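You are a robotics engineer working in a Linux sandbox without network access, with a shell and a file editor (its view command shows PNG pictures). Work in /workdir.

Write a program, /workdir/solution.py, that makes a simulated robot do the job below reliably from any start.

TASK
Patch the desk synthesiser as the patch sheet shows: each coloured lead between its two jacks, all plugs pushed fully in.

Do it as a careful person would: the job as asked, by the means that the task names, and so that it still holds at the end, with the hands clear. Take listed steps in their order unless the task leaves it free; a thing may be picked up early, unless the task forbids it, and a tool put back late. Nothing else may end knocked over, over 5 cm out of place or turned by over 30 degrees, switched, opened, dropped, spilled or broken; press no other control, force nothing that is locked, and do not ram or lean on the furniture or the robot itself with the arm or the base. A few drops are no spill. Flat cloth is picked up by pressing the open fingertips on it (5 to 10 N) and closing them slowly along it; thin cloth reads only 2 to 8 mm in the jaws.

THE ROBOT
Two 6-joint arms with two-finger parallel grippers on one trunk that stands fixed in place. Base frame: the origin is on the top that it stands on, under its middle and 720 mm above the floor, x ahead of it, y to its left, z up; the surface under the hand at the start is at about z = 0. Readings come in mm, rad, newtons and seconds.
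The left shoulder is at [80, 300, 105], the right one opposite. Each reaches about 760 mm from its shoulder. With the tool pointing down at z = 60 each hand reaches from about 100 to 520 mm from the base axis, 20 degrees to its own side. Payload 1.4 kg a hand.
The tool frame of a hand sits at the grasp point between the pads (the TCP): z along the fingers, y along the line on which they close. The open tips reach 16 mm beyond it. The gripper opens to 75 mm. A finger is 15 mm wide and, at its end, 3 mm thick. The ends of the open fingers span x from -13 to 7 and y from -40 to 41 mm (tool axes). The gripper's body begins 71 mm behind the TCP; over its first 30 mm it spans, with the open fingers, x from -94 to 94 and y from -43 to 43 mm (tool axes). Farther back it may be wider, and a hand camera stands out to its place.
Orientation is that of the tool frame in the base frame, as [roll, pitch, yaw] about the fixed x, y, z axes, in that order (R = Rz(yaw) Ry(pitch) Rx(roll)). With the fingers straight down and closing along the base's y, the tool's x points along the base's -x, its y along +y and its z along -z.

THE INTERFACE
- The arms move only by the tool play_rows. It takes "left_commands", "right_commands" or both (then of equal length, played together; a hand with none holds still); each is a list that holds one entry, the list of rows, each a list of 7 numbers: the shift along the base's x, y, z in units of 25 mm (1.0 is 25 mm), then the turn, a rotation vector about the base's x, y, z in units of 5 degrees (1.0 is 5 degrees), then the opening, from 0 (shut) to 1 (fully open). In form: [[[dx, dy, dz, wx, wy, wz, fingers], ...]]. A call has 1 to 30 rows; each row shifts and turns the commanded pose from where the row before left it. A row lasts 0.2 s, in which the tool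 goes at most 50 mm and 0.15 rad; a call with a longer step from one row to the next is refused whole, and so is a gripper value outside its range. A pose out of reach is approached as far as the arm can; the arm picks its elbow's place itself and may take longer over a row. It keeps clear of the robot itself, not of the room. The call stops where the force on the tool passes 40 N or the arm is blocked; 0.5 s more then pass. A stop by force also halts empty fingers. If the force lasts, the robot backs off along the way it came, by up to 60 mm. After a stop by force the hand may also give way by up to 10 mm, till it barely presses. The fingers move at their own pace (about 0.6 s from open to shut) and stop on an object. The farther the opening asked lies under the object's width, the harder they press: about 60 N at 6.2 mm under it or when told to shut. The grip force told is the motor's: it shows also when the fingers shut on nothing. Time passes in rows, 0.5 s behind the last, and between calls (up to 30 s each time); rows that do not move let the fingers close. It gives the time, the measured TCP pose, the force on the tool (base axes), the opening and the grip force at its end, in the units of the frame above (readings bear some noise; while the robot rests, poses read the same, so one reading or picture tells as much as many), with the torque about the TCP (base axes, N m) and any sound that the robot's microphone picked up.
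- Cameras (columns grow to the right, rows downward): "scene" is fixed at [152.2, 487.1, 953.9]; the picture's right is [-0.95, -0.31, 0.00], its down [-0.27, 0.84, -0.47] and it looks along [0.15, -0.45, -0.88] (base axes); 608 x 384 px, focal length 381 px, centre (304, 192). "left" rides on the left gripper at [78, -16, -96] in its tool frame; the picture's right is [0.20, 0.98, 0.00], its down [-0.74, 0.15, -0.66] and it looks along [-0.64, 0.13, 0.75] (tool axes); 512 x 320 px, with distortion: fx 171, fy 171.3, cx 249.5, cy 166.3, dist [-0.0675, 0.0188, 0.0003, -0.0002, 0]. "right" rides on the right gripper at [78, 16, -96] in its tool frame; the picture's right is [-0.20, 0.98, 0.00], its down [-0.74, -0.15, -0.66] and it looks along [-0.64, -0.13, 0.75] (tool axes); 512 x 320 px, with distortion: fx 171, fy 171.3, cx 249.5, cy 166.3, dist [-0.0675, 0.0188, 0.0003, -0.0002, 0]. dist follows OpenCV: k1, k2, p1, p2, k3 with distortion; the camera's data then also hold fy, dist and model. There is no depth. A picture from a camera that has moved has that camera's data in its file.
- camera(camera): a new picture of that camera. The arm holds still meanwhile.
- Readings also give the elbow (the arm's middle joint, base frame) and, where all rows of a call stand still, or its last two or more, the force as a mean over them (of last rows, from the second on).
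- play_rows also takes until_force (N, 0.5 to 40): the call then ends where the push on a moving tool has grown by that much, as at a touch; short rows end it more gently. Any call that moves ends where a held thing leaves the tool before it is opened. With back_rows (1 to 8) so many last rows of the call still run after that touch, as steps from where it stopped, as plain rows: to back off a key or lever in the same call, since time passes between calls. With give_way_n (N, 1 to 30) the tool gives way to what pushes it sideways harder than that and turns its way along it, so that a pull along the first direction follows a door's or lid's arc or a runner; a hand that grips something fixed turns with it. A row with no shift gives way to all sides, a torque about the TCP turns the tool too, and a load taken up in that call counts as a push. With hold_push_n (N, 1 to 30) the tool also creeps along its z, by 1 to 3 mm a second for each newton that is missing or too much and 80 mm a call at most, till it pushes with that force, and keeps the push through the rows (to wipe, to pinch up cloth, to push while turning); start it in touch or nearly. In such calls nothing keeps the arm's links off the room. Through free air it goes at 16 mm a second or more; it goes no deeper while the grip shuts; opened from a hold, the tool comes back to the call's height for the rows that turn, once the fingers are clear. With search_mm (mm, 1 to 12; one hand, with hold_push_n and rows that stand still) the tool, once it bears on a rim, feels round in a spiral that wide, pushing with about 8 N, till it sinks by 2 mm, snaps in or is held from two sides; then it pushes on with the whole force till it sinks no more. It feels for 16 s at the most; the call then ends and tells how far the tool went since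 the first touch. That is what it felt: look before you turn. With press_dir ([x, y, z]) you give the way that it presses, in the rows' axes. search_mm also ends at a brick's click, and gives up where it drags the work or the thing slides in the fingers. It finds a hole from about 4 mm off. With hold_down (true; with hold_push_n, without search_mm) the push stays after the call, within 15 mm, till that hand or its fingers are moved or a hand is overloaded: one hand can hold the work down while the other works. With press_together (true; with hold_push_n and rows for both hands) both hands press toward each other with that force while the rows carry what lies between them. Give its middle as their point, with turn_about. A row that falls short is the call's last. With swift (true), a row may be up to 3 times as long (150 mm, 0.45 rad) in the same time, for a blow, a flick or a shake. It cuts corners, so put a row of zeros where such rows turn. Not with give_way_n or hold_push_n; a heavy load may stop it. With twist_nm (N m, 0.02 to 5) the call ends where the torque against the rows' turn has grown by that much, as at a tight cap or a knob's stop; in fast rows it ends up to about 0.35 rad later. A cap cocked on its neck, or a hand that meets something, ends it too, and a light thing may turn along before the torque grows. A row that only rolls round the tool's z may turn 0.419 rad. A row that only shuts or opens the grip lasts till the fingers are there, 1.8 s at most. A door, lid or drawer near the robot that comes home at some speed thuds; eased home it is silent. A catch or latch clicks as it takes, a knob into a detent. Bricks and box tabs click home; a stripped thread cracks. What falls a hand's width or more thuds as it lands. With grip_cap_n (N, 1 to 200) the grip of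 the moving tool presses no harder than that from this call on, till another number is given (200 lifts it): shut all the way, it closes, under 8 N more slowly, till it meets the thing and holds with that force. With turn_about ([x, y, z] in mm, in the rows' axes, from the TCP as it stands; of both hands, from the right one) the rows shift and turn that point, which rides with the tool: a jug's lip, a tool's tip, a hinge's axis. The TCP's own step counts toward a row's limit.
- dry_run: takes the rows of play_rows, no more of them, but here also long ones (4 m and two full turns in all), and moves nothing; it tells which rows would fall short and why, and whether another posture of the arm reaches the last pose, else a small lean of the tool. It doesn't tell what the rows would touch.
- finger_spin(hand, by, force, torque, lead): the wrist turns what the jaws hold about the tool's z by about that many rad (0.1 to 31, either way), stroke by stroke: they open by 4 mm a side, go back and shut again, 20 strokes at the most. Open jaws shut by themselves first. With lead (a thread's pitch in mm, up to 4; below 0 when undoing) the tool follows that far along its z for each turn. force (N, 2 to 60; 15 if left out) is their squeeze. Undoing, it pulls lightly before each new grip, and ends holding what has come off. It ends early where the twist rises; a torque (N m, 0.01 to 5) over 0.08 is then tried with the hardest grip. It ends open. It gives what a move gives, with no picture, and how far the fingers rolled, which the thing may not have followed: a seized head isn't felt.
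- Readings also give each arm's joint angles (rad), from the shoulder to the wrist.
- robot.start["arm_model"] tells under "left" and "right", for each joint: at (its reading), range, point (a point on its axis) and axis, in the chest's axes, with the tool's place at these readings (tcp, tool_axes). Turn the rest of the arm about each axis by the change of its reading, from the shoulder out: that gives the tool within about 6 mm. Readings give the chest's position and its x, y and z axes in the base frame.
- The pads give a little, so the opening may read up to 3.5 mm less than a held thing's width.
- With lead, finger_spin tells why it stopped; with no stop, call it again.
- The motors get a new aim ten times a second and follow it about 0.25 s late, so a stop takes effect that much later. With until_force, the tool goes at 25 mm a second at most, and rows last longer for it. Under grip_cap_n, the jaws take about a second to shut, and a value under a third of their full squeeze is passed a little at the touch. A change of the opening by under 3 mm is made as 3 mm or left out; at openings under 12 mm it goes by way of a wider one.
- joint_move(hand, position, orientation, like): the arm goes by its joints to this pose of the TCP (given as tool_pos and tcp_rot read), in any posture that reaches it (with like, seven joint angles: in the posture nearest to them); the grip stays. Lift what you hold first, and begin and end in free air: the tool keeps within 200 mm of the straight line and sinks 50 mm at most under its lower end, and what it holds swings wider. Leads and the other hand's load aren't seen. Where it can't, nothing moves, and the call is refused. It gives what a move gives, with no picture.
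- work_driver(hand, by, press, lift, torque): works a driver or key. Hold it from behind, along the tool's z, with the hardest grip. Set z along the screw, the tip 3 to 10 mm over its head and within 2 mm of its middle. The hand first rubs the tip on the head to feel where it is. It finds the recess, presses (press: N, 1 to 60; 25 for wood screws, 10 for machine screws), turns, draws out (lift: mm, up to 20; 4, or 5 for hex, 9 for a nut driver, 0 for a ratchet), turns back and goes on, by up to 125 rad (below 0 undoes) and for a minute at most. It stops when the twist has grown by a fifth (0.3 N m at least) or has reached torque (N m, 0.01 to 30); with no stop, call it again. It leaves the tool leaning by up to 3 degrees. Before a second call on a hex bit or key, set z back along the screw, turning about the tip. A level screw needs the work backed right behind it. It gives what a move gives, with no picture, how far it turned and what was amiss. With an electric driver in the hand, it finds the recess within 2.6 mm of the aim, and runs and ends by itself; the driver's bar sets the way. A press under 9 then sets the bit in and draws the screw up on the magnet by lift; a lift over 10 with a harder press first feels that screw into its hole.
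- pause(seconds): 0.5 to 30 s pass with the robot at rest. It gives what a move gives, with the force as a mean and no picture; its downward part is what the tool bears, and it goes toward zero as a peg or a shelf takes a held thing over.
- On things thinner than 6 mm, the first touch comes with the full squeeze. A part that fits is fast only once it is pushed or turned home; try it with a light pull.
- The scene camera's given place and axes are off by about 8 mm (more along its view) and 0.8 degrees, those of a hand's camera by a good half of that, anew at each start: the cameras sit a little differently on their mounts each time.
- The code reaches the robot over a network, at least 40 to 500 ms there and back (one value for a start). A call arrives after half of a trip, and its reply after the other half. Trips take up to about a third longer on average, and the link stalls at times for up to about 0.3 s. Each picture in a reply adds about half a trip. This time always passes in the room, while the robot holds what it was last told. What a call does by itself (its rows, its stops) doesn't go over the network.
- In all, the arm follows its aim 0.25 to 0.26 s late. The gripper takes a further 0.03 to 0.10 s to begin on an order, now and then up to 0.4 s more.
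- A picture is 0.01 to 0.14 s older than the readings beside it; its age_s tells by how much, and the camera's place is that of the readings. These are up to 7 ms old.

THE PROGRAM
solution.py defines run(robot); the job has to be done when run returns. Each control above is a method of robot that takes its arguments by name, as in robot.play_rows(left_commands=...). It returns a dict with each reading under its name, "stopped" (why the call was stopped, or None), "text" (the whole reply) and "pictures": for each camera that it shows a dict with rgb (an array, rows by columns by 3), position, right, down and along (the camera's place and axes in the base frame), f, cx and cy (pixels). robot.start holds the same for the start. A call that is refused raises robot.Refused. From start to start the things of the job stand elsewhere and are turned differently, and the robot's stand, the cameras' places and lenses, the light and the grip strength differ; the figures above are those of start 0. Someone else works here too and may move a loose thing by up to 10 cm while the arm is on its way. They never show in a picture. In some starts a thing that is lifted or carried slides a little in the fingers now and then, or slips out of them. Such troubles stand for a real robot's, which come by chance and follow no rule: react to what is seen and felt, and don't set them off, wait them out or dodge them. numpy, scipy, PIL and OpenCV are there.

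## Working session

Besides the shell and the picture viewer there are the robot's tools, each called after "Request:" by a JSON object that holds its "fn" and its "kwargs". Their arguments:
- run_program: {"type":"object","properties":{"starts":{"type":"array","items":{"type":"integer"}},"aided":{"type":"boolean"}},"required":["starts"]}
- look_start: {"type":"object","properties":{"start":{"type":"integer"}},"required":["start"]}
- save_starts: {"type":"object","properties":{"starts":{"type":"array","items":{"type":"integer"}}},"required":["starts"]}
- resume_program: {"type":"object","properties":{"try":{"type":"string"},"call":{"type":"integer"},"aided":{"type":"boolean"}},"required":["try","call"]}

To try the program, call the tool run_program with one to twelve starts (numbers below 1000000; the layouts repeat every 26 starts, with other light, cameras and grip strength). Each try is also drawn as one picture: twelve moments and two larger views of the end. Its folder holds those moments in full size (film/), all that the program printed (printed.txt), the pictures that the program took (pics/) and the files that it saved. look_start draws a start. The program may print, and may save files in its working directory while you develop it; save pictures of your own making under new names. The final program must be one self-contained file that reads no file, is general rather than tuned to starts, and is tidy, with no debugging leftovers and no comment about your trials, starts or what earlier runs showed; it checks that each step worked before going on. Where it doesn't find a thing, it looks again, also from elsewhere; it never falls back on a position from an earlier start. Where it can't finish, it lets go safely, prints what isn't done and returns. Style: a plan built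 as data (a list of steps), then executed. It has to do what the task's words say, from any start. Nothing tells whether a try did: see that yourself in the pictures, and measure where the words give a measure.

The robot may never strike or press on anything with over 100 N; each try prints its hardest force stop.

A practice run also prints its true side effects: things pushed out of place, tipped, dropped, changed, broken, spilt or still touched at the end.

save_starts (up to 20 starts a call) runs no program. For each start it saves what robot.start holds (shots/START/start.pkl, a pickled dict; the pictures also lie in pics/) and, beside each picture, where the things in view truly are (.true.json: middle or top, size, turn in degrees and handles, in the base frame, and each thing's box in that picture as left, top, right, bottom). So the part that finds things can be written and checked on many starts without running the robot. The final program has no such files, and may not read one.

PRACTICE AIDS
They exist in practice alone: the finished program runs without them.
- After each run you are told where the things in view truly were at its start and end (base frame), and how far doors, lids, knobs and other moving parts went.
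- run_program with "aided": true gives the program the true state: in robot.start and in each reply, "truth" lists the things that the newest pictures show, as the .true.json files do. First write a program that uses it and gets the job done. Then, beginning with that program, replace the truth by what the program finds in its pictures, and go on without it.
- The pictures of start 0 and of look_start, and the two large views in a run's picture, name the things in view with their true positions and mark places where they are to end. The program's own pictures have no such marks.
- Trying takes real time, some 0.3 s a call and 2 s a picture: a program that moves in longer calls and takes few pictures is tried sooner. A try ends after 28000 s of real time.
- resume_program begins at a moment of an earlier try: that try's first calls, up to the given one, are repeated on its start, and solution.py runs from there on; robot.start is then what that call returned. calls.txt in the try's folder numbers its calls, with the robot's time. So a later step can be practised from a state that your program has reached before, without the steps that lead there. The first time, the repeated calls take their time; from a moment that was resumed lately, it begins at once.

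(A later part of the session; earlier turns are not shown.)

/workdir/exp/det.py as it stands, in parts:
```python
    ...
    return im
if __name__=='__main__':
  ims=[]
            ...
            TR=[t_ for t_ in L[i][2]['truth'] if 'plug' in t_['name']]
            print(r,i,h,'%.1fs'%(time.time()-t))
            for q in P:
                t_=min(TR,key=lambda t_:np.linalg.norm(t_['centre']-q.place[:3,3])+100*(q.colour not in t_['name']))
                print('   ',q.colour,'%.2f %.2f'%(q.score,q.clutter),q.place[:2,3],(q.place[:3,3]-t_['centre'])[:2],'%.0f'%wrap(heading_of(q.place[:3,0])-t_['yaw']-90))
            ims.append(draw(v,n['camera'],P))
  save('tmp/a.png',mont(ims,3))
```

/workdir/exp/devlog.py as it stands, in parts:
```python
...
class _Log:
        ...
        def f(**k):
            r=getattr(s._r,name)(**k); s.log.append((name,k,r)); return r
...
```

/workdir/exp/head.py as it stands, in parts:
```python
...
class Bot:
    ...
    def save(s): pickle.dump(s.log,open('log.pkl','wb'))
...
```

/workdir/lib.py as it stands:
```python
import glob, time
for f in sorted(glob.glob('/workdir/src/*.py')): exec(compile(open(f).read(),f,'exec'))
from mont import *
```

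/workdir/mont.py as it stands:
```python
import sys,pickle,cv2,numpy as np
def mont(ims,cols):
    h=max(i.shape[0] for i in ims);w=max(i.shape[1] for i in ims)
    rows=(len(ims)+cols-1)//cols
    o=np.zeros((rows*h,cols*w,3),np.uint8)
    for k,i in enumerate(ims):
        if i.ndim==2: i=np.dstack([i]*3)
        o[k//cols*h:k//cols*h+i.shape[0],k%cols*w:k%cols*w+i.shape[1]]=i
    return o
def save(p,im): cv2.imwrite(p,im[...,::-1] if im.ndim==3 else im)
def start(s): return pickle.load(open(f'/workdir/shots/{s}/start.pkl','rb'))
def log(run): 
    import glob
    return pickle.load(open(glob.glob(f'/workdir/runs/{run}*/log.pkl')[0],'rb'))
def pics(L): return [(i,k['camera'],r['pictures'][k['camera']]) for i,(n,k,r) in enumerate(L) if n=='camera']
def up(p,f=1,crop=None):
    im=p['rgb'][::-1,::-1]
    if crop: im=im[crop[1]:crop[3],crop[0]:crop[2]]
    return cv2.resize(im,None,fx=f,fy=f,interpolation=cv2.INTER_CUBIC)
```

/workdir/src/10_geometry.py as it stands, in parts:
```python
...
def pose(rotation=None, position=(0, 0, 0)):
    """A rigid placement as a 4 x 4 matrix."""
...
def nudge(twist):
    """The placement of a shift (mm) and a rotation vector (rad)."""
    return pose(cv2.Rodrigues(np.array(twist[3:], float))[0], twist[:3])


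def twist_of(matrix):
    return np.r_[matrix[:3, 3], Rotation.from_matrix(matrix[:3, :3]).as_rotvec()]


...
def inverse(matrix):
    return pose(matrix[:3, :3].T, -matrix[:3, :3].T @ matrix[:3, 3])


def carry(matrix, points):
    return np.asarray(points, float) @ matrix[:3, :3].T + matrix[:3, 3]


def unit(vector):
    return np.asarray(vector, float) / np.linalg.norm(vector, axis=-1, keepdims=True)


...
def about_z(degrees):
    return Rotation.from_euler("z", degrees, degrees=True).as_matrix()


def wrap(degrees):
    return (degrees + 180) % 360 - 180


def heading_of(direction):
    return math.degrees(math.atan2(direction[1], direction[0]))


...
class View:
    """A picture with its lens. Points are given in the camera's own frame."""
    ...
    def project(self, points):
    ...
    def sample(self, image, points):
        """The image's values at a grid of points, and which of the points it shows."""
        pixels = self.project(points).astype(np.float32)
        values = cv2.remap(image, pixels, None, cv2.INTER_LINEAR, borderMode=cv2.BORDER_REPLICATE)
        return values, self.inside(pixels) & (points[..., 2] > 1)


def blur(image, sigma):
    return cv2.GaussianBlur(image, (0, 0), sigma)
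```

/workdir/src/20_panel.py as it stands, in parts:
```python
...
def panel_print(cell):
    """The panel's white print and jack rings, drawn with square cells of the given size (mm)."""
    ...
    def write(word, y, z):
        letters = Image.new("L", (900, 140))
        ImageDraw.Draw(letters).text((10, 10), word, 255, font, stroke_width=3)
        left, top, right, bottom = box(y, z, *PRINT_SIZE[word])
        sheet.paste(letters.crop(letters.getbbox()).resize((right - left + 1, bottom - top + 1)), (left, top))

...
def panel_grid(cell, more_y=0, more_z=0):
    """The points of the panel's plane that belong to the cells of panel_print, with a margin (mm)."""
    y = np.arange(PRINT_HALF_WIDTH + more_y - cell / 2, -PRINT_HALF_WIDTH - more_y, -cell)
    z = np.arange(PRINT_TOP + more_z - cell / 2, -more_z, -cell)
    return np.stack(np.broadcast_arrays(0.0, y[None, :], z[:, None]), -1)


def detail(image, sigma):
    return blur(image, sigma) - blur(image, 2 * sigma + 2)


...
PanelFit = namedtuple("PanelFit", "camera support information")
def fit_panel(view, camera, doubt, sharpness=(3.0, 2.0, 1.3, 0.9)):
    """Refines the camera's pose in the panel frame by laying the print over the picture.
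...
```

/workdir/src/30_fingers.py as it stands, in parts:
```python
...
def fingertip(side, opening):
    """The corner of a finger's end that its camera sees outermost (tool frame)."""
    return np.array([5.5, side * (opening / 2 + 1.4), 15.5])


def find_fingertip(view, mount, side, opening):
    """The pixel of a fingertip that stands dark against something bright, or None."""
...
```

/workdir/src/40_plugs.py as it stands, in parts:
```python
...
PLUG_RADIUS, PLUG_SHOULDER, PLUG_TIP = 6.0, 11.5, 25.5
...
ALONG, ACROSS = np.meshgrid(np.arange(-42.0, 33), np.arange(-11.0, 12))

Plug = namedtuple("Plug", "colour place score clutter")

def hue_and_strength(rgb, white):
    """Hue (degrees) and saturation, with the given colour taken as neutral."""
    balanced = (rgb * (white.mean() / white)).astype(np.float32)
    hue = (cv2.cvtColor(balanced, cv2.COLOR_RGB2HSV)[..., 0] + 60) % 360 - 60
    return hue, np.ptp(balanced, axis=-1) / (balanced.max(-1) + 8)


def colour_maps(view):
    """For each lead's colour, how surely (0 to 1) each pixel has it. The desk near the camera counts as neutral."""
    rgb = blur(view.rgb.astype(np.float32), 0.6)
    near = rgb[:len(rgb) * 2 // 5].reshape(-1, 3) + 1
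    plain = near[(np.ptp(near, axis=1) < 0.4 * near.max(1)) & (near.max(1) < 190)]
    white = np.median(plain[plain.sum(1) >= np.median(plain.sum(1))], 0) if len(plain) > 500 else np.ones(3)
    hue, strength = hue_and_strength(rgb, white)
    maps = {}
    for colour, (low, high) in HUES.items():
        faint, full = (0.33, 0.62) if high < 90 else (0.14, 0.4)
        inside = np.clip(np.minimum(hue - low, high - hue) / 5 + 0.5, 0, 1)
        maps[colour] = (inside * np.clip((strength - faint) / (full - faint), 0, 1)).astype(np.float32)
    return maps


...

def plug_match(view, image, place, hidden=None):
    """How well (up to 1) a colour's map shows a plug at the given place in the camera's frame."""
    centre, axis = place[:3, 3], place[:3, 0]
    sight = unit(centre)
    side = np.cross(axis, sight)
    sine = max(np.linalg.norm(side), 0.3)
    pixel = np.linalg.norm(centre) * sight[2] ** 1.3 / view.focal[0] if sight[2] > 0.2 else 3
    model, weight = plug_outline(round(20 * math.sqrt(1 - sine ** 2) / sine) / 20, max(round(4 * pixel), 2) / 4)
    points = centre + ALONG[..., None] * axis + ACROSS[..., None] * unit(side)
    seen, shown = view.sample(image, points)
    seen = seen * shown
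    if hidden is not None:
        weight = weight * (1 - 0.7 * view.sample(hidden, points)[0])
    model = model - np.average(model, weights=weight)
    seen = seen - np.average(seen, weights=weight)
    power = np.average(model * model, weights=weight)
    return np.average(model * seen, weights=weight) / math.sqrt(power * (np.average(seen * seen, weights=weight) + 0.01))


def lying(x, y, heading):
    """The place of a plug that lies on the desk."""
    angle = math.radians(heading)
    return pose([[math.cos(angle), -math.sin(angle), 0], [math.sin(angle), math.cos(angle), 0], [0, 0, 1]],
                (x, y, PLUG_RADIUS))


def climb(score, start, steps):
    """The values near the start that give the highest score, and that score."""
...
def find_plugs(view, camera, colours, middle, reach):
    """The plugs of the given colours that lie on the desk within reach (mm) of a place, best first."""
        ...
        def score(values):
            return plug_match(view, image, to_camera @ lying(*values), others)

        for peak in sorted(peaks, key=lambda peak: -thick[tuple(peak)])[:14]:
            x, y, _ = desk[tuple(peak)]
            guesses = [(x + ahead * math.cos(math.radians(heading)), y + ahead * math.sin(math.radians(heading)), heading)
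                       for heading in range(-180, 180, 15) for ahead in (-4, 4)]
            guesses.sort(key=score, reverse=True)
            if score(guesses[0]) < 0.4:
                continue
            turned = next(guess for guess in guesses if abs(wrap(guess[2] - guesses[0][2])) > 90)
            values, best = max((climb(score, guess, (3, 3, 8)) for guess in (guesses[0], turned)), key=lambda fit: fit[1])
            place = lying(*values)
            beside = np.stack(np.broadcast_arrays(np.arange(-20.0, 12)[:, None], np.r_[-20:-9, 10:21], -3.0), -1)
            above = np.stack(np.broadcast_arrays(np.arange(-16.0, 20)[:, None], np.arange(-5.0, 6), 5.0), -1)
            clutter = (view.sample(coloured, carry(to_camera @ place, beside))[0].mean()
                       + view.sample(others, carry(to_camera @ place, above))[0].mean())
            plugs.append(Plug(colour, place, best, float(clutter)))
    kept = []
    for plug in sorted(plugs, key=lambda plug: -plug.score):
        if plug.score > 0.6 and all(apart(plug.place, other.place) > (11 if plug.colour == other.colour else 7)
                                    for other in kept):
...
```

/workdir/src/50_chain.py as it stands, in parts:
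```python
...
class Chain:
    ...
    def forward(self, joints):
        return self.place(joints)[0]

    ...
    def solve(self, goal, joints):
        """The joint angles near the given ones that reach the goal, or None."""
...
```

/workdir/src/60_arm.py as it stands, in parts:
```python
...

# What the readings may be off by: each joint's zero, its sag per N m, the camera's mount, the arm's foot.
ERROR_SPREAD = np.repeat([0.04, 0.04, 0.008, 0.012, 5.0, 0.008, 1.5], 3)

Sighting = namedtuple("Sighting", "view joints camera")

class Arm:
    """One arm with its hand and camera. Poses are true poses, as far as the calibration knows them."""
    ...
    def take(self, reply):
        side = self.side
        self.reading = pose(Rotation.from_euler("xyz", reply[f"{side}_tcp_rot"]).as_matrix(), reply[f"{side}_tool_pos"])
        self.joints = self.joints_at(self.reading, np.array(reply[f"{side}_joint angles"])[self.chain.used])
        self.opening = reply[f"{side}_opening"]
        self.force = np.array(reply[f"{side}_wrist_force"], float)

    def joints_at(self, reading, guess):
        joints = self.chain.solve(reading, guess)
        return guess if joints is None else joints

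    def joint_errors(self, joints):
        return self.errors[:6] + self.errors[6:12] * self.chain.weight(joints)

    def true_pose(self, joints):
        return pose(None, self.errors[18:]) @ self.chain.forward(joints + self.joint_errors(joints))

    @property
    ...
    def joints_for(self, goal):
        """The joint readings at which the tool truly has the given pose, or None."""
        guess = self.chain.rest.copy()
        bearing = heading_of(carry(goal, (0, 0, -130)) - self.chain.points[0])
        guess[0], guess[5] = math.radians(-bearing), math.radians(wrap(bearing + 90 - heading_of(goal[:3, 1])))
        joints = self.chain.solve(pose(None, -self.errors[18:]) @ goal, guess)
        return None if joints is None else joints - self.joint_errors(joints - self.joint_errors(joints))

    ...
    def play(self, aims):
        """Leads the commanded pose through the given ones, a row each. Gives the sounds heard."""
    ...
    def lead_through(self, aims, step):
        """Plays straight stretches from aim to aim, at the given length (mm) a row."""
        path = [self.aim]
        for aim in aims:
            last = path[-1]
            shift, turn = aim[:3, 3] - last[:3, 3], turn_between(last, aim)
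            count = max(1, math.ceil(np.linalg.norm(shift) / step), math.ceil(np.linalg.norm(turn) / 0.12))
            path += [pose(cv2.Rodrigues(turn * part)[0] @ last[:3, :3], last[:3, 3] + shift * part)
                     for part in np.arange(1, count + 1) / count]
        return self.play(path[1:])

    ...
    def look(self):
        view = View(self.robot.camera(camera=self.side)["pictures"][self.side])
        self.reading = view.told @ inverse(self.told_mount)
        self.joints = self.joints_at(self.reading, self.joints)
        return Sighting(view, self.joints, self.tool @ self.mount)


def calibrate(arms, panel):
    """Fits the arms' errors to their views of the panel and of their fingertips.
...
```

View /workdir/tmp/a.png

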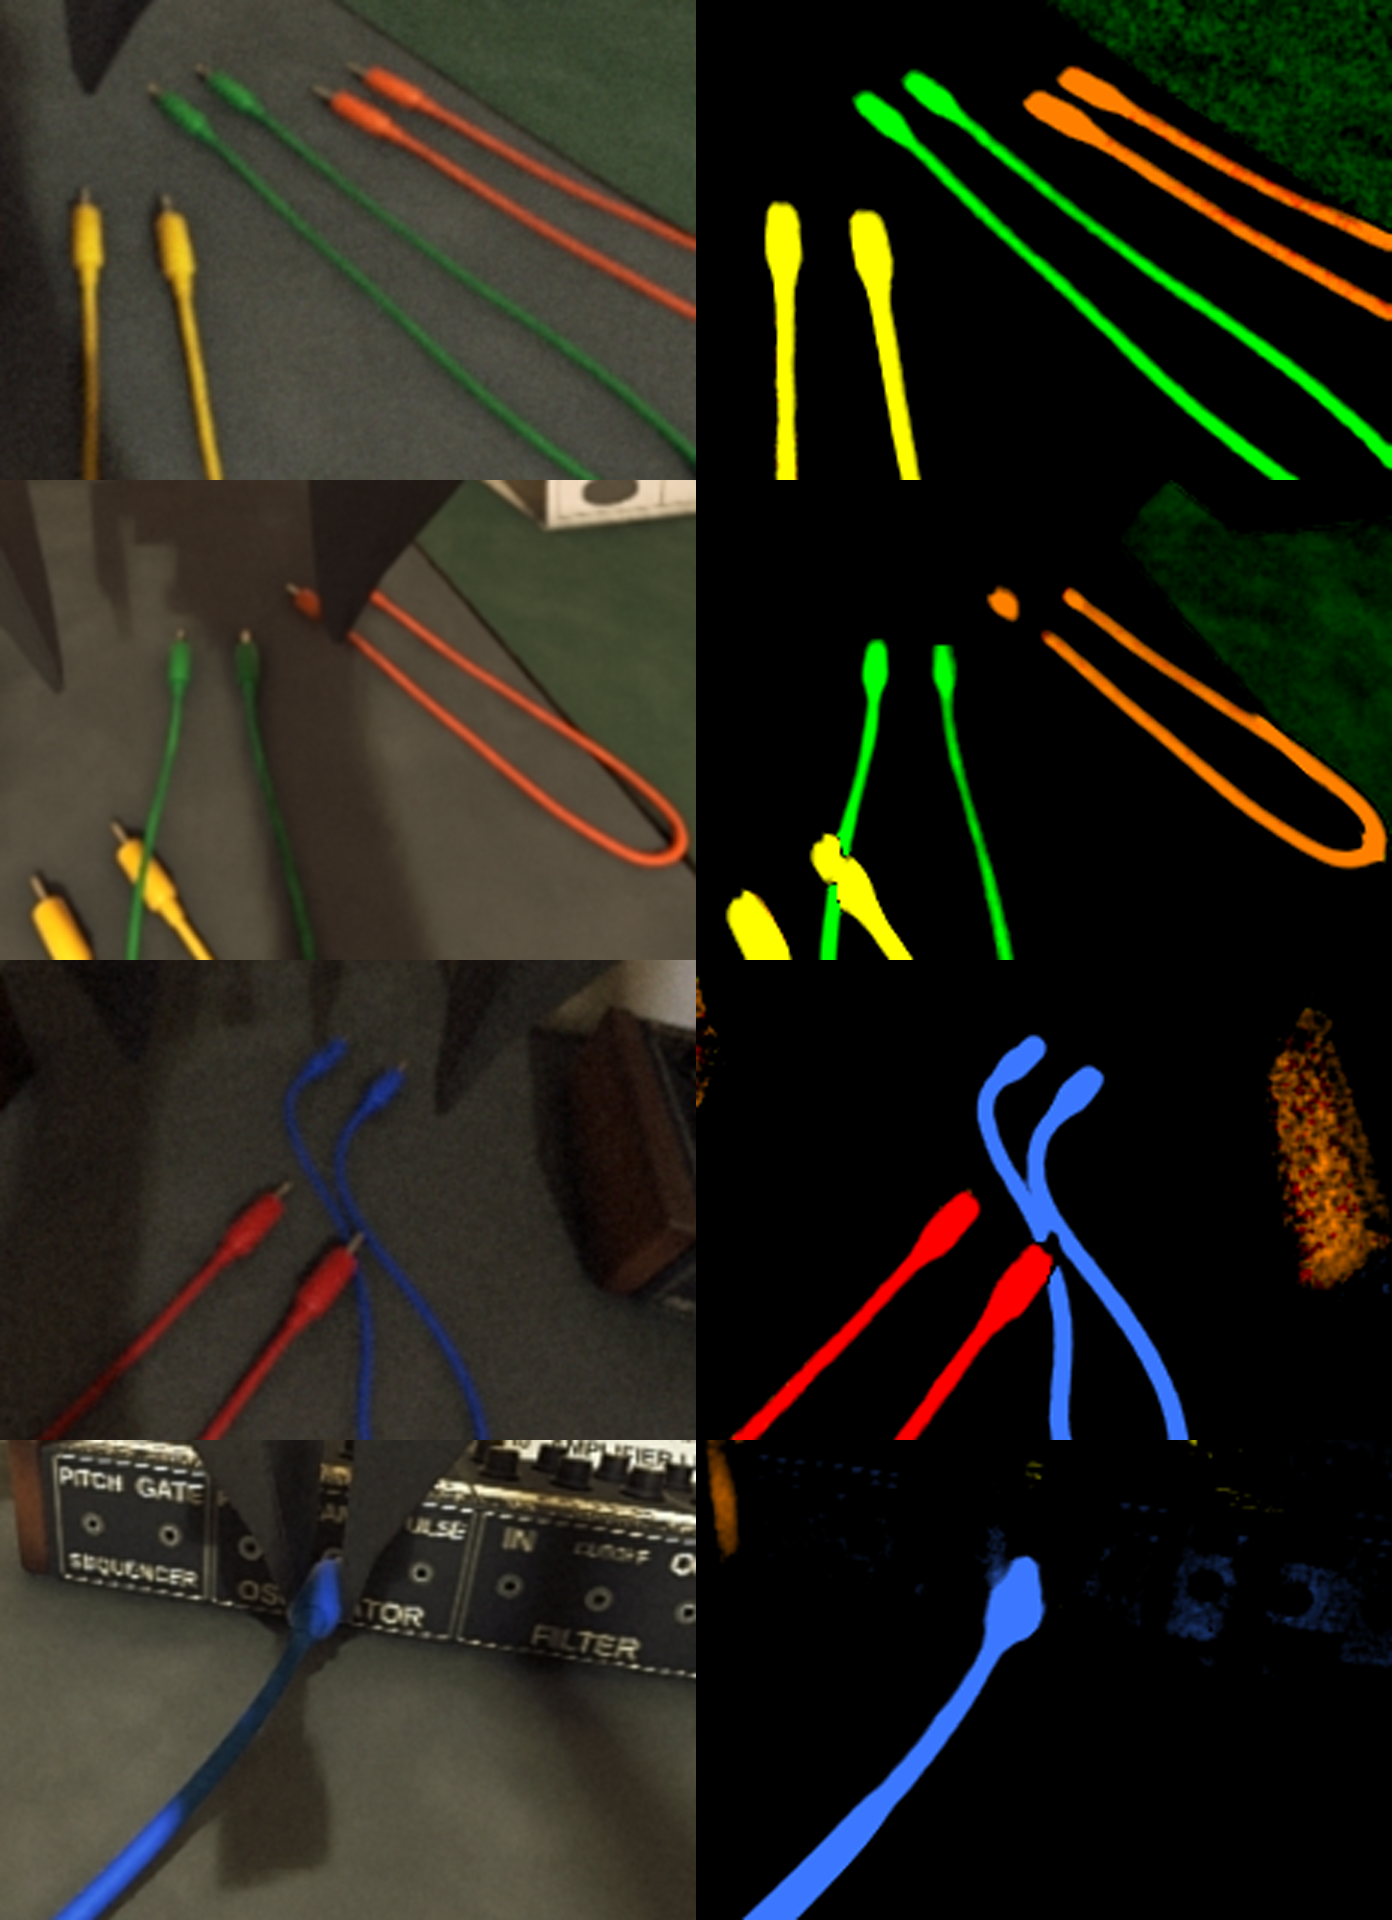

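```bash
cd /workdir && python3 - <<'E'
p='/workdir/src/40_plugs.py'; s=open(p).read()
s=s.replace('''    """Hue (degrees) and saturation, with the given colour taken as neutral."""''','''    """Hue (degrees), chroma and saturation, with the given colour taken as neutral."""''')
s=s.replace('''    return hue, np.ptp(balanced, axis=-1) / (balanced.max(-1) + 8)''','''    chroma = np.ptp(balanced, axis=-1)
    return hue, chroma, chroma / (balanced.max(-1) + 8)''')
s=s.replace("hue, strength = hue_and","hue, chroma, strength = hue_and")
s=s.replace('''        maps[colour] = (inside * np.clip((strength - faint) / (full - faint), 0, 1)).astype(np.float32)
''','''        share = chroma / (cv2.dilate(chroma * inside, DISC) + 1)
        maps[colour] = inside * np.minimum(ramp(strength, faint, full), ramp(share, 0.2, 0.62))
''')
s=s.replace("inside = np.clip(np.minimum(hue - low, high - hue) / 5 + 0.5, 0, 1)","inside = ramp(np.minimum(hue - low, high - hue), -2.5, 2.5)")
s=s.replace("Plug = namedtuple","DISC = cv2.getStructuringElement(cv2.MORPH_ELLIPSE, (7, 7))\n\nPlug = namedtuple")
s=s.replace('''    if hidden is not None:
        weight = weight * (1 - 0.7 * view.sample(hidden, points)[0])
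    model = model - np.average(model, weights=weight)
    seen = seen - np.average(seen, weights=weight)
    power = np.average(model * model, weights=weight)
    return np.average(model * seen, weights=weight) / math.sqrt(power * (np.average(seen * seen, weights=weight) + 0.01))
''','''    covered = view.sample(hidden, points)[0]
    weight = weight * (1 - 0.7 * covered)
    weight = (weight / weight.sum()).ravel()
    model_part, seen_part = model.ravel() - weight @ model.ravel(), seen.ravel() - weight @ seen.ravel()
    match = weight @ (model_part * seen_part) / math.sqrt(weight @ model_part ** 2 * (weight @ seen_part ** 2 + 0.01))
    body = (seen + covered * model)[2:-2, (ALONG[0] > -11) & (ALONG[0] < 9)].sum(0).mean()
    beyond = seen[3:-3, ALONG[0] > PLUG_SHOULDER].sum(0).min()
    return match, match - 0.3 * beyond / max(body, 5) - 0.04 * max(10 - body, 0)
''')
s=s.replace('''def plug_match(view, image, place, hidden=None):
    """How well (up to 1) a colour's map shows a plug at the given place in the camera's frame."""''','''def plug_match(view, image, hidden, place):
    """How well (up to 1) a colour's map shows a plug's outline at a place in the camera's frame.

    The second figure also asks that the body is thicker than a cord and that the lead ends there.
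    """''')
s=s.replace("return plug_match(view, image, to_camera @ lying(*values), others)","return plug_match(view, image, others, to_camera @ lying(*values))[0]")
s=s.replace('''            values, best = max((climb(score, guess, (3, 3, 8)) for guess in (guesses[0], turned)), key=lambda fit: fit[1])
            place = lying(*values)
''','''            places = [lying(*climb(score, guess, (3, 3, 8))[0]) for guess in (guesses[0], turned)]
            best, place = max(((plug_match(view, image, others, to_camera @ place)[1], place) for place in places),
                              key=lambda fit: fit[0])
''')
open(p,'w').write(s)
p='/workdir/src/10_geometry.py'; s=open(p).read()
s+='''

def ramp(values, low, high):
    return np.clip((values - low) / (high - low), 0, 1)
'''
open(p,'w').write(s)
p='/workdir/exp/det.py'; s=open(p).read()
a=s.index("            print(r,i,h"); b=s.index("            ims.append(draw")
s=s[:a]+'''            o=[]
            for q in P:
                t_=min(TR,key=lambda t_:np.linalg.norm(t_['centre']-q.place[:3,3])+100*(q.colour not in t_['name']))
                e=q.place[:3,3]-t_['centre']; a=wrap(heading_of(q.place[:3,0])-t_['yaw']-90)
                o.append('%s%.2f/%.2f(%d,%d,%d)'%(q.colour[0],q.score,q.clutter,*e[:2],a) if np.linalg.norm(e)<30 else 'X%s%.2f'%(q.colour[0],q.score))
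            print(r[-7:],i,'%.1fs'%(time.time()-t),*o)
'''+s[b:]
open(p,'w').write(s)
E
python3 exp/det.py
```

```text
_start9 20 4.6s r0.91/0.10(-17,8,0) b0.90/0.00(-22,10,-1) b0.88/0.00(-24,10,-1) r0.83/0.28(-18,9,0) Xr0.72
_start9 22 1.2s Xo0.63
_start9 43 3.8s g0.95/0.08(-7,1,-1) g0.95/0.13(-7,1,-1) y0.94/0.00(-7,1,0) o0.94/0.38(-5,0,-3) y0.94/0.00(-6,2,0) o0.93/0.29(-5,1,-2)
_start9 45 0.9s g0.96/0.09(-7,3,0) g0.95/0.04(-7,3,0) o0.71/0.29(-4,4,-4) o0.62/0.30(-7,3,169)
start18 22 3.5s r0.96/0.17(-3,0,0) r0.96/0.01(-2,0,0) b0.95/0.00(-5,-1,-1) b0.93/0.01(-3,-2,0) Xy0.69 Xo0.60
start18 24 1.4s b0.95/0.00(-4,1,0) b0.94/0.00(-5,2,0) Xg0.72 Xo0.60
start24 22 2.3s r0.95/0.03(19,0,1) r0.95/0.01(20,0,-1) b0.95/0.01(16,0,-1) b0.93/0.00(17,1,0) Xr0.76 Xr0.67 Xy0.62
start24 24 1.6s r0.96/0.00(16,0,0) b0.96/0.00(16,1,-1) b0.95/0.01(17,2,0) r0.95/0.00(17,0,0) Xo0.64 Xo0.63 Xo0.62 Xo0.60
start24 45 4.3s g0.95/0.00(-11,-17,-2) y0.94/0.01(-8,-11,-2) g0.94/0.00(-15,-16,-2) y0.91/0.14(-9,-11,-1) o0.74/0.03(-10,-16,-22) Xo0.71 Xo0.62
start24 47 2.3s g0.95/0.00(-2,20,-2) o0.95/0.09(-16,-20,-3) o0.95/0.05(-14,-20,-2) g0.95/0.00(-12,-18,-2)
```

```bash
cd /workdir && cat > exp/foc.py <<'E'
import sys; sys.path.insert(0,'/workdir')
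from lib import *
np.set_printoptions(linewidth=200,suppress=True,precision=2)
class R: pass
def corr(v,cam):
    seen,shown=v.sample(v.log_grey,carry(inverse(cam),panel_grid(1))); a=detail(seen,.9); a/=np.sqrt(blur(a*a,5))+.03; m=detail(panel_print(1),.9)
    return (a*m*shown).sum()/np.sqrt((a*a*shown).sum()*(m*m*shown).sum())
for r in ('011_start9','011_start18','011_start24'):
    L=log(r); rb=R(); rb.start=L[0][2]
    for side in ('left','right'):
        a=Arm(rb,side); p=rb.start['pictures'][side]; out=[]
        for i,h,p in pics(L):
            for k,n in L[i][2].get('notes',[]):
                if k=='cal' and h==side:
                    o=[]
                    for f in (.92,.96,1,1.04,1.08):
                        v=View(p); v.focal*=f; c=n['fit'][0]; c=c@pose(None,(0,0,-(f-1)*170))
                        o.append(corr(v,fit_panel(v,fit_panel(v,c,(15,.06)).camera,(15,.06)).camera))
                    out.append(o)
        print(r,side,a.told_mount[:3,3],p['f'],p['cx'],p['cy'],np.mean(out,0)*100)
E
python3 exp/foc.py
```

```text
011_start9 left [ 78.09 -15.73 -97.05] 171.0 249.5 166.3 [77.89 80.35 81.18 80.82 79.79]
011_start9 right [ 77.75  16.25 -95.7 ] 171.0 249.5 166.3 [67.42 68.7  69.03 68.58 67.61]
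011_start18 left [ 77.86 -16.48 -97.57] 171.0 249.5 166.3 [69.49 71.09 71.63 71.21 70.11]
011_start18 right [ 79.16  15.52 -95.99] 171.0 249.5 166.3 [74.87 77.55 77.87 77.33 76.33]
011_start24 left [ 77.73 -16.28 -97.57] 171.0 249.5 166.3 [75.82 77.44 77.93 77.51 76.45]
011_start24 right [ 77.71  15.65 -95.83] 171.0 249.5 166.3 [70.79 73.28 73.9  73.26 71.72]
```

```bash
cd /workdir && cat > exp/cal2.py <<'E'
import sys; sys.path.insert(0,'/workdir')
from lib import *
np.set_printoptions(linewidth=200,suppress=True,precision=1)
class R: pass
def T_(r,h): return pose(Rotation.from_euler('xyz',r[h+'_tcp_rot']).as_matrix(),r[h+'_tool_pos'])
for r in ('011_start9','011_start18','011_start24'):
    L=log(r); rb=R(); rb.start=L[0][2]
    S=[t for n,k,x in L for t in x.get('truth',[]) if 'synth' in t['name']][0]
    panel=pose(about_z(S['yaw']+90),(*S['centre'][:2],0))@pose(None,(-66,0,0)); print(r,S['centre'],S['yaw'])
    for side in ('left','right'):
        a=Arm(rb,side); obs=[]; ms=[]
        for i,h,p in pics(L):
            if h!=side: continue
            a.take(L[i-1][2]); v=View(p); ms.append((inverse(a.reading)@v.told)[:3,3]); q=a.joints_at(v.told@inverse(a.told_mount),a.joints)
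            for k,n in L[i][2].get('notes',[]):
                if k=='cal': a.fits.append((q,PanelFit(*n['fit'])))
                if k=='tips':
                    for sd in (1,-1): a.tips.append((v,fingertip(sd,n['opening']),find_fingertip(v,a.told_mount,sd,n['opening'])))
                if k=='survey':
                    TR=[t for t in L[i][2]['truth'] if 'plug' in t['name']]
                    for pl in find_plugs(v,n['camera'],HUES,n['tool'][:3,3],300):
                        if pl.score>.85:
                            t=min(TR,key=lambda t:np.linalg.norm(t['centre']-pl.place[:3,3]+(10*a.outward*(r[-2:]=='24'),-10*(r[-2:]=='24')*(side=='right'),0))+100*(pl.colour not in t['name']))
                            obs.append((q,unit((inverse(n['camera'])@pl.place)[:3,3]),np.array(t['centre'])))
        if not obs: continue
        print(side,'mount',a.told_mount[:3,3],np.mean(ms,0),np.std(ms,0))
        def res(x,show=False):
            a.errors=x[:21]*ERROR_SPREAD; P=panel@nudge([x[21]*.7,x[22]*.5,0,0,0,x[23]*.006]); o=[]
            A=[twist_of(inverse(f.camera)@inverse(P)@a.true_pose(q)@a.mount) for q,f in a.fits]
            o+=[np.linalg.solve(np.linalg.cholesky(np.linalg.inv(f.information)+np.diag(np.repeat([.7,.004],3)**2)),e) for (q,f),e in zip(a.fits,A)]
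            B=[(v.project(carry(inverse(a.mount),pt))-px) for v,pt,px in a.tips]; o+=[b/.4 for b in B]
            C=[]
            for q,ray,c in obs:
                l=carry(inverse(a.true_pose(q)@a.mount),c); C.append((l-ray*(l@ray))); o.append(C[-1]/1.)
            if show: print('   views',np.abs(A).max(0)*[1,1,1,57,57,57],'tips',np.abs(B).max(0),'plugs',np.abs(C).max(0))
            return np.concatenate(o+[x])
        f=least_squares(res,np.zeros(24)); res(f.x,True); e=a.errors
        print('   cost %.0f'%f.cost,np.degrees(e[:6]),np.degrees(e[6:12]),e[12:15],np.degrees(e[15:18]),e[18:],f.x[21:])
E
python3 exp/cal2.py
```

```text
011_start9 [394.0, -94.0, 36.0] -87.0
left mount [ 78.1 -15.7 -97.1] [ 77.8 -15.9 -97.1] [0.6 0.2 0.5]
   views [1.7 1.4 2.6 0.6 0.3 0.5] tips [0.5 0.2] plugs [1.9 1.8 0.4]
   cost 53 [-0.7  1.1 -2.2  1.4  0.9 -0.8] [-0.   0.   0.5  0.8 -0.7  0.1] [-0.7  2.2  3. ] [-1.8  0.  -0.5] [ 7.9 -3.5  0.9] [-1.8 -1.   2.3]
right mount [ 77.8  16.2 -95.7] [ 77.9  16.3 -95.7] [0.3 0.2 0.2]
   views [1.8 1.7 2.1 0.5 0.3 0.4] tips [0.5 0.2] plugs [0.9 0.7 0.5]
   cost 20 [ 0.1  0.2  0.2  0.8  1.3 -1.2] [-0.   0.  -0.  -0.  -0.3  0. ] [-1.7 -6.4  0.2] [-0.6  0.1  0.1] [4.5 3.1 0. ] [-1.1 -0.5  0.9]
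011_start18 [403.0, -63.0, 36.0] -96.0
left mount [ 77.9 -16.5 -97.6] [ 77.4 -16.6 -97.1] [0.4 0.2 0.4]
   views [1.7 2.5 1.4 0.5 0.2 0.4] tips [0.2 0.3] plugs [2.1 1.1 0.2]
   cost 20 [-0.  -0.9  0.1 -0.9  0.2  3. ] [-0.   0.1  0.2  0.2  0.3  0. ] [ 2.8 -4.8  4.8] [-0.5  0.1 -0.1] [3.1 1.  0.1] [-0.  -0.6  1. ]
011_start24 [419.0, 57.0, 36.0] -87.0
left mount [ 77.7 -16.3 -97.6] [ 77.1 -16.4 -97. ] [0.2 0.6 0.5]
   views [1.1 1.9 2.6 0.4 0.5 0.6] tips [0.5 0.2] plugs [1.5 0.7 0.4]
   cost 59 [ 0.3 -1.4  0.5 -4.3  0.  -3.8] [ 0.   0.1 -0.   0.1  0.7  0.1] [ 0.1  1.5 11.8] [-0.2 -0.1 -0.2] [-10.3  -0.7  -1.2] [2.3 2.1 0.4]
right mount [ 77.7  15.7 -95.8] [ 78.6  15.6 -96. ] [0.3 0.3 0.2]
   views [1.5 2.8 1.3 0.8 0.2 0.1] tips [0.7 0.3] plugs [1.3 1.4 0.4]
   cost 36 [-0.6 -0.1 -0.4  1.4 -1.3 -4.5] [ 0.   0.   0.2  0.3 -0.4  0. ] [ 3.1 -2.5 -6.9] [-0.2  0.4  0.3] [7.5 2.2 0.2] [-1.7  0.8  0. ]
```

```bash
cd /workdir && python3 - <<'E'
s=open('exp/cal2.py').read()
s=s.replace("        def res(x,show=False):","""        def tp(q,x):
            T,P,A=a.chain.place(q+a.joint_errors(q)); T=T.copy()
            T[:3,3]+=x[24]*K[1]*unit(P[2]-P[1])+x[25]*K[1]*unit(P[3]-P[2])+K[2]*T[:3,:3]@x[26:29]+K[0]*x[18:21]
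            return pose(None,P[0])@nudge([0,0,0,K[3]*x[29],K[3]*x[30],0])@pose(None,-P[0])@T
        def res(x,show=False):""").replace("a.true_pose(q)","tp(q,x)")
a=s.index("        f=least_squares")
s=s[:a]+"""        for K in ((1.5,0,0,0),(6,0,0,0),(1.5,5,0,0),(1.5,0,5,0),(1.5,0,0,.02),(6,5,5,.02)):
            f=least_squares(res,np.zeros(31),method='lm'); x=f.x
            print('  ',K,'cost %.0f'%f.cost,np.degrees(a.errors[:6]),x[18:21]*K[0],x[24:26]*K[1],x[26:29]*K[2],np.degrees(x[29:]*K[3]))
"""
open('exp/cal3.py','w').write(s)
E
python3 exp/cal3.py | grep -v mount
```

```text
011_start9 [394.0, -94.0, 36.0] -87.0
   (1.5, 0, 0, 0) cost 53 [-0.7  1.1 -2.2  1.4  0.9 -0.8] [ 7.9 -3.5  0.9] [0. 0.] [0. 0. 0.] [0. 0.]
   (6, 0, 0, 0) cost 23 [ 0.3  0.1 -0.3  0.9  1.7 -0.2] [16.7 -2.8  4.4] [0. 0.] [0. 0. 0.] [0. 0.]
   (1.5, 5, 0, 0) cost 50 [-0.7 -0.1 -2.1  1.9  1.1 -0.6] [ 7.4 -3.5  1. ] [-2.5  4.5] [0. 0. 0.] [0. 0.]
   (1.5, 0, 5, 0) cost 36 [-0.2  0.2 -1.8  0.5  1.3 -0.4] [ 4.6 -1.4  0.5] [0. 0.] [-8.9 -2.7  0.9] [0. 0.]
   (1.5, 0, 0, 0.02) cost 35 [-1.1  1.9 -0.1  0.8  0.4 -0.6] [ 6.7 -2.4  0.1] [0. 0.] [0. 0. 0.] [ 0.2 -2.2]
   (6, 5, 5, 0.02) cost 11 [0.1 0.  0.6 1.6 1.2 0. ] [12.8 -1.4 -0.2] [-0.4  1.9] [-2.   0.3  2.6] [ 0.4 -1.6]
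   (1.5, 0, 0, 0) cost 20 [ 0.1  0.2  0.2  0.8  1.3 -1.2] [4.5 3.1 0. ] [0. 0.] [0. 0. 0.] [0. 0.]
   (6, 0, 0, 0) cost 10 [ 0.  -0.2  0.5  1.   1.4 -1.3] [ 7.   4.4 -0.1] [0. 0.] [0. 0. 0.] [0. 0.]
   (1.5, 5, 0, 0) cost 19 [ 0.   0.   0.4  0.5  1.3 -1.2] [ 4.3  3.3 -0.1] [1.4 0.7] [0. 0. 0.] [0. 0.]
   (1.5, 0, 5, 0) cost 11 [-0.   0.1 -0.7  0.8  1.2 -1.3] [1.3 1.3 0.2] [0. 0.] [-3.4  1.8  3.4] [0. 0.]
   (1.5, 0, 0, 0.02) cost 17 [ 0.2  0.5  0.1  0.3  1.4 -1. ] [ 4.8  2.8 -0.3] [0. 0.] [0. 0. 0.] [ 0.1 -1. ]
   (6, 5, 5, 0.02) cost 6 [ 0.1  0.2 -0.2  0.6  1.4 -1. ] [ 4.1  3.4 -1.3] [0.6 0.9] [-2.4  0.   2.2] [ 0.  -1.1]
011_start18 [403.0, -63.0, 36.0] -96.0
   (1.5, 0, 0, 0) cost 20 [-0.  -0.9  0.1 -0.9  0.2  3. ] [3.1 1.  0.1] [0. 0.] [0. 0. 0.] [0. 0.]
   (6, 0, 0, 0) cost 16 [ 0.3 -1.   0.2 -0.5  0.3  3.1] [ 5.4  2.3 -1.4] [0. 0.] [0. 0. 0.] [0. 0.]
   (1.5, 5, 0, 0) cost 20 [-0.  -0.9  0.1 -1.   0.2  3. ] [3.1 1.  0.1] [ 0.4 -0.1] [0. 0. 0.] [0. 0.]
   (1.5, 0, 5, 0) cost 16 [ 0.1 -0.7 -0.2 -1.   0.3  3.2] [ 1.7 -0.1  0. ] [0. 0.] [-2.9  2.2  0.6] [0. 0.]
   (1.5, 0, 0, 0.02) cost 11 [-0.3 -0.6  0.6 -0.9  0.   3.4] [ 1.9  0.9 -0.5] [0. 0.] [0. 0. 0.] [ 0.5 -0.9]
   (6, 5, 5, 0.02) cost 8 [-0.  -0.5 -0.  -0.1  0.   3.5] [ 2.6  1.5 -4.1] [-0.7 -0.4] [-1.3  1.   0.9] [ 0.4 -1. ]
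011_start24 [419.0, 57.0, 36.0] -87.0
   (1.5, 0, 0, 0) cost 59 [ 0.3 -1.4  0.5 -4.3  0.  -3.8] [-10.3  -0.7  -1.2] [0. 0.] [0. 0. 0.] [0. 0.]
   (6, 0, 0, 0) cost 24 [-0.  -0.8 -0.1 -4.4 -0.2 -4.1] [-15.8  -2.3  -2.4] [0. 0.] [0. 0. 0.] [0. 0.]
   (1.5, 5, 0, 0) cost 57 [ 0.4 -0.8 -0.1 -4.   0.  -3.8] [-10.   -0.3  -1.2] [-2.5 -2.2] [0. 0. 0.] [0. 0.]
   (1.5, 0, 5, 0) cost 48 [ 0.2 -1.6  1.8 -4.4 -0.  -3.9] [-6.6 -1.2 -1.2] [0. 0.] [ 4.2 -0.5 -3.6] [0. 0.]
   (1.5, 0, 0, 0.02) cost 54 [ 0.3 -1.1  0.2 -4.5 -0.  -3.5] [-10.2  -0.7  -1.5] [0. 0.] [0. 0. 0.] [ 0.1 -1. ]
   (6, 5, 5, 0.02) cost 19 [-0.  -0.5 -0.6 -4.1 -0.2 -3.7] [-15.7  -3.5  -5.4] [-1.2 -0.2] [-1.2  1.4 -1.3] [ 0.2 -0.8]
   (1.5, 0, 0, 0) cost 36 [-0.6 -0.1 -0.4  1.4 -1.3 -4.5] [7.5 2.2 0.2] [0. 0.] [0. 0. 0.] [0. 0.]
   (6, 0, 0, 0) cost 16 [-0.3 -1.1  0.1  1.9 -0.9 -4.4] [12.4  2.7 -2. ] [0. 0.] [0. 0. 0.] [0. 0.]
   (1.5, 5, 0, 0) cost 36 [-0.6  0.1 -0.6  1.3 -1.3 -4.5] [7.5 2.3 0.2] [ 0.5 -0.9] [0. 0. 0.] [0. 0.]
   (1.5, 0, 5, 0) cost 19 [-0.5 -0.4 -1.4  1.6 -1.2 -4.5] [3.5 0.5 0.2] [0. 0.] [-4.9  1.2  5.9] [0. 0.]
   (1.5, 0, 0, 0.02) cost 35 [-0.6  0.3 -0.5  1.  -1.3 -4.6] [7.4 2.1 0.1] [0. 0.] [0. 0. 0.] [ 0.3 -0.5]
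   (6, 5, 5, 0.02) cost 12 [-0.3 -0.5 -0.8  1.7 -1.  -4.4] [ 8.8  1.8 -1.1] [ 0.2 -1. ] [-2.4  0.3  3.6] [ 0.1 -0.2]
```

```bash
cd /workdir && python3 - <<'E'
p='/workdir/src/60_arm.py'; s=open(p).read()
a=s.index("# What the readings"); b=s.index("Sighting = namedtuple")
s=s[:a]+'''# What the readings may be off by (mm, rad).
ERROR_SPREAD = np.r_[0.012, 0.015, 0.015, 0.05, 0.05, 0.05,  # each joint's zero
                     [0.004] * 3, [0.01] * 3,                # its sag per N m
                     4, 4, 7, [0.008] * 3,                   # the camera's place on the hand
                     10, 4, 3, 0.008, 0.015, 0.001,          # the arm's foot
                     3, 2, 3]                                # the hand's place on the wrist

'''+s[b:]
s=s.replace('''        return pose(None, self.errors[18:]) @ self.chain.forward(joints + self.joint_errors(joints))
''','''        return self.foot @ self.chain.forward(joints + self.joint_errors(joints)) @ pose(None, self.errors[24:])

    @property
    def foot(self):
        return pose(None, self.chain.points[0]) @ nudge(self.errors[18:24]) @ pose(None, -self.chain.points[0])
''')
s=s.replace("self.chain.solve(pose(None, -self.errors[18:]) @ goal, guess)","self.chain.solve(inverse(self.foot) @ goal @ pose(None, -self.errors[24:]), guess)")
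s=s.replace('''        self.reading = view.told @ inverse(self.told_mount)
        self.joints = self.joints_at(self.reading, self.joints)
''','')
s=s.replace("return self.play(path[1:])","return self.play(path[1:] + path[-1:] * 2)")
open(p,'w').write(s)
E
cat > exp/replay.py <<'E'
import sys; sys.path.insert(0,'/workdir')
from lib import *
np.set_printoptions(linewidth=200,suppress=True,precision=1)
class R: pass
def replay(r):
    L=log(r); rb=R(); rb.start=L[0][2]; A={s:Arm(rb,s) for s in ('left','right')}; Q={}; panel=None
    for i,h,p in pics(L):
        a=A[h]; a.take(L[i-1][2]); v=View(p); q=Q[i]=a.joints_at(v.told@inverse(a.told_mount),a.joints)
        for k,n in L[i][2].get('notes',[]):
            if k=='cal':
                a.fits.append((q,PanelFit(*n['fit'])))
                if panel is None: P=v.told@inverse(n['fit'][0]); panel=pose(about_z(heading_of(P[:3,0])),(*P[:2,3],0))
            if k=='tips':
                for sd in (1,-1): a.tips.append((v,fingertip(sd,n['opening']),find_fingertip(v,a.told_mount,sd,n['opening'])))
    panel,worst=calibrate(list(A.values()),panel)
    return L,A,panel,worst,{i:(View(p),A[h].true_pose(Q[i])@A[h].mount,[k for k,n in L[i][2].get('notes',[])]) for i,h,p in pics(L)}
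if __name__=='__main__':
  D={}
  for r in ('011_start9','011_start18','011_start24','010_start5'):
    t=time.time(); L,A,panel,worst,V=replay(r); print(r,twist_of(panel)*[1,1,1,57,57,57],'%.1f %.1fs'%(worst,time.time()-t)); D[r]=(panel,{i:(v.rgb,c,k) for i,(v,c,k) in V.items()})
    for i,(v,c,k) in V.items():
        if 'survey' in k:
            TR=[t for t in L[i][2]['truth'] if 'plug' in t['name']]
            print('  ',i,*[min(((p.place[:3,3]-t['centre'])[:2] for t in TR),key=np.linalg.norm) for p in find_plugs(v,c,HUES,c[:3,3]+[90,0,0],300) if p.score>.82])
  pickle.dump(D,open('tmp/cams.pkl','wb'))
E
python3 exp/replay.py; python3 - <<'E'
import sys; sys.path.insert(0,'/workdir')
from lib import *
D=pickle.load(open('/workdir/tmp/cams.pkl','rb')); ims=[]; p0=start(0)['pictures']['left']
for r,(panel,V) in D.items():
    for i,(rgb,c,k) in V.items():
        if 'sheet' in k:
            v=View({**p0,'rgb':rgb}); S=panel@pose(Rotation.from_euler('y',20,degrees=True).as_matrix(),(195,0,0))
            y=np.arange(250,-250,-1.);z=np.arange(320,100,-1.)
            g=np.stack(np.broadcast_arrays(0.,y[None],z[:,None]),-1)
            im=v.sample(v.rgb,carry(inverse(c)@S,g))[0].copy(); im[::50,::2]=0; im[::2,::50]=0; ims.append(im)
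save('/workdir/tmp/a.png',mont(ims,3))
E
```

```text
011_start9 [318.4 -97.7   0.    0.    0.    3.5] 1.5 5.2s
   20 [-14.    1.9] [-11.    1.4] [-15.8   1.9] [-11.2   1.7]
   22
   43 [-8.1  0.6] [-7.7  0.7] [-7.2  1.5] [-8.2  0.8] [-6.6  1.1]
   45 [-6.9 -0.6] [-6.9 -0.5]
011_start18 [324.7 -58.9   0.    0.    0.   -6.1] 1.3 3.4s
   22 [-9.5 -2.4] [-8.9 -3.1] [-10.1  -4.1] [-8.3 -4.9]
   24 [-8.1 -2.3] [-9.2 -2. ]
011_start24 [356.7  53.3   0.    0.    0.    3.1] 1.1 4.5s
   22 [ 9.  -2.7] [ 9.7 -2.4] [ 5.3 -1.1] [ 5.9 -0.8]
   24 [ 6.5 -0.7] [ 9.5 -1.8] [ 7.5 -0.7] [ 9.  -1.5]
   45 [4.8 0.6] [3.6 0.4] [1.6 0.7] [4.1 0.5]
   47 [ 5.2 -1.6] [ 5.2 -1.9] [ 4.9 -1.5] [ 5.1 -1.7]
010_start5 [349.6  -1.8   0.    0.    0.   -4.9] 1.5 5.1s
   22 [0.6 1.5] [-2.   0.3] [-0.6  0.9] [-0. -0.]
   24 [-0.3  2. ]
   26 [-0.7  0.6] [-0.1  0.2] [ 0.2 -0.6] [-0.8 -0.3]
   47 [1.8 0.7] [2.5 0.7] [5.2 0.6] [1.9 1.2] [ 3.4 -0.1] [ 2.4 -0.2]
   49 [4.6 0.6] [4.5 0.5] [3.1 0.5] [3.4 0.7]
   51 [2.6 2.1] [4.6 2.1] [2.7 0.5]
```

View /workdir/tmp/a.png

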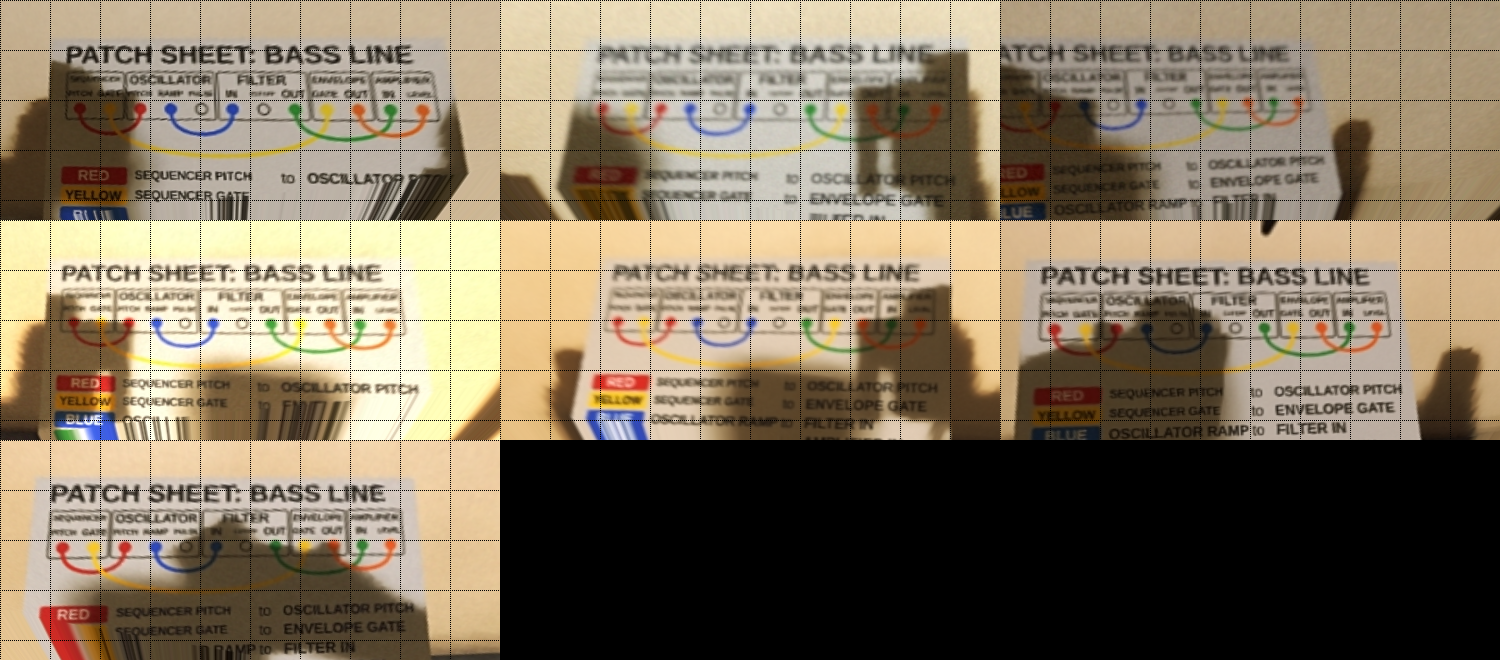

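```bash
cd /workdir && cat > exp/sh1.py <<'E'
import sys; sys.path.insert(0,'/workdir')
from lib import *
np.set_printoptions(linewidth=200,suppress=True,precision=1)
D=pickle.load(open('/workdir/tmp/cams.pkl','rb')); ims=[]; p0=start(0)['pictures']['left']
y=np.arange(230,-230,-1.);z=np.arange(290,120,-1.); g=np.stack(np.broadcast_arrays(0.,y[None],z[:,None]),-1)
for r in ('010_start5','011_start24','011_start9'):
    panel,V=D[r]; W=[(View({**p0,'rgb':rgb}),c) for i,(rgb,c,k) in V.items() if 'sheet' in k or 'tips' in k]
    def S(x): return panel@pose(Rotation.from_euler('ZY',[x[2],x[1]],degrees=True).as_matrix(),(x[0],0,0))@pose(None,(0,0,0))
    def S(x): return panel@pose(about_z(x[2]),(x[0],0,200))@pose(Rotation.from_euler('y',x[1],degrees=True).as_matrix())@pose(None,(0,0,-220))
    def sc(x,sg):
        A=[]
        for v,c in W:
            a,m=v.sample(v.log_grey,carry(inverse(c)@S(x),g)); a=detail(a,sg)*m; A.append(a/(np.sqrt(blur(a*a,8))+.03))
        return (np.sum(A,0)**2).sum()/np.sum(np.square(A))
    x=max(([d,25,yw] for d in range(220,340,8) for yw in (-8,-4,0,4,8)),key=lambda x:sc(x,3))
    for sg in (3,1.5): x,b=climb(lambda x:sc(x,sg),x,(4,4,2))
    print(r,x,b,heading_of(S(x)[:3,0]),S(x)[:3,3])
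    if r=='010_start5':
        y2=np.arange(210,-210,-1/3.6);z2=np.arange(290,165,-1/3.6); g2=np.stack(np.broadcast_arrays(0.,y2[None],z2[:,None]),-1)
        for v,c in (W[1],W[2],W[5]):
            im=cv2.remap(v.rgb,v.project(carry(inverse(c)@S(x),g2)).astype('f4'),None,cv2.INTER_CUBIC); im[::36,::4]=(255,0,0); im[::4,::36]=(255,0,0); ims.append(im)
save('tmp/a.png',mont(ims,1))
E
python3 exp/sh1.py
```

```text
010_start5 [299.7  28.3   4.2] 3.035118818283081 -0.6670199309077331 [544.  -26.3   6.2]
011_start24 [312.4  29.1  -3.4] 3.6212408542633057 -0.24935847073720463 [561.6  71.    7.8]
011_start9 [285.6  28.8  -2. ] 2.8732762336730957 1.5362783181173314 [497.6 -83.    7.2]
```

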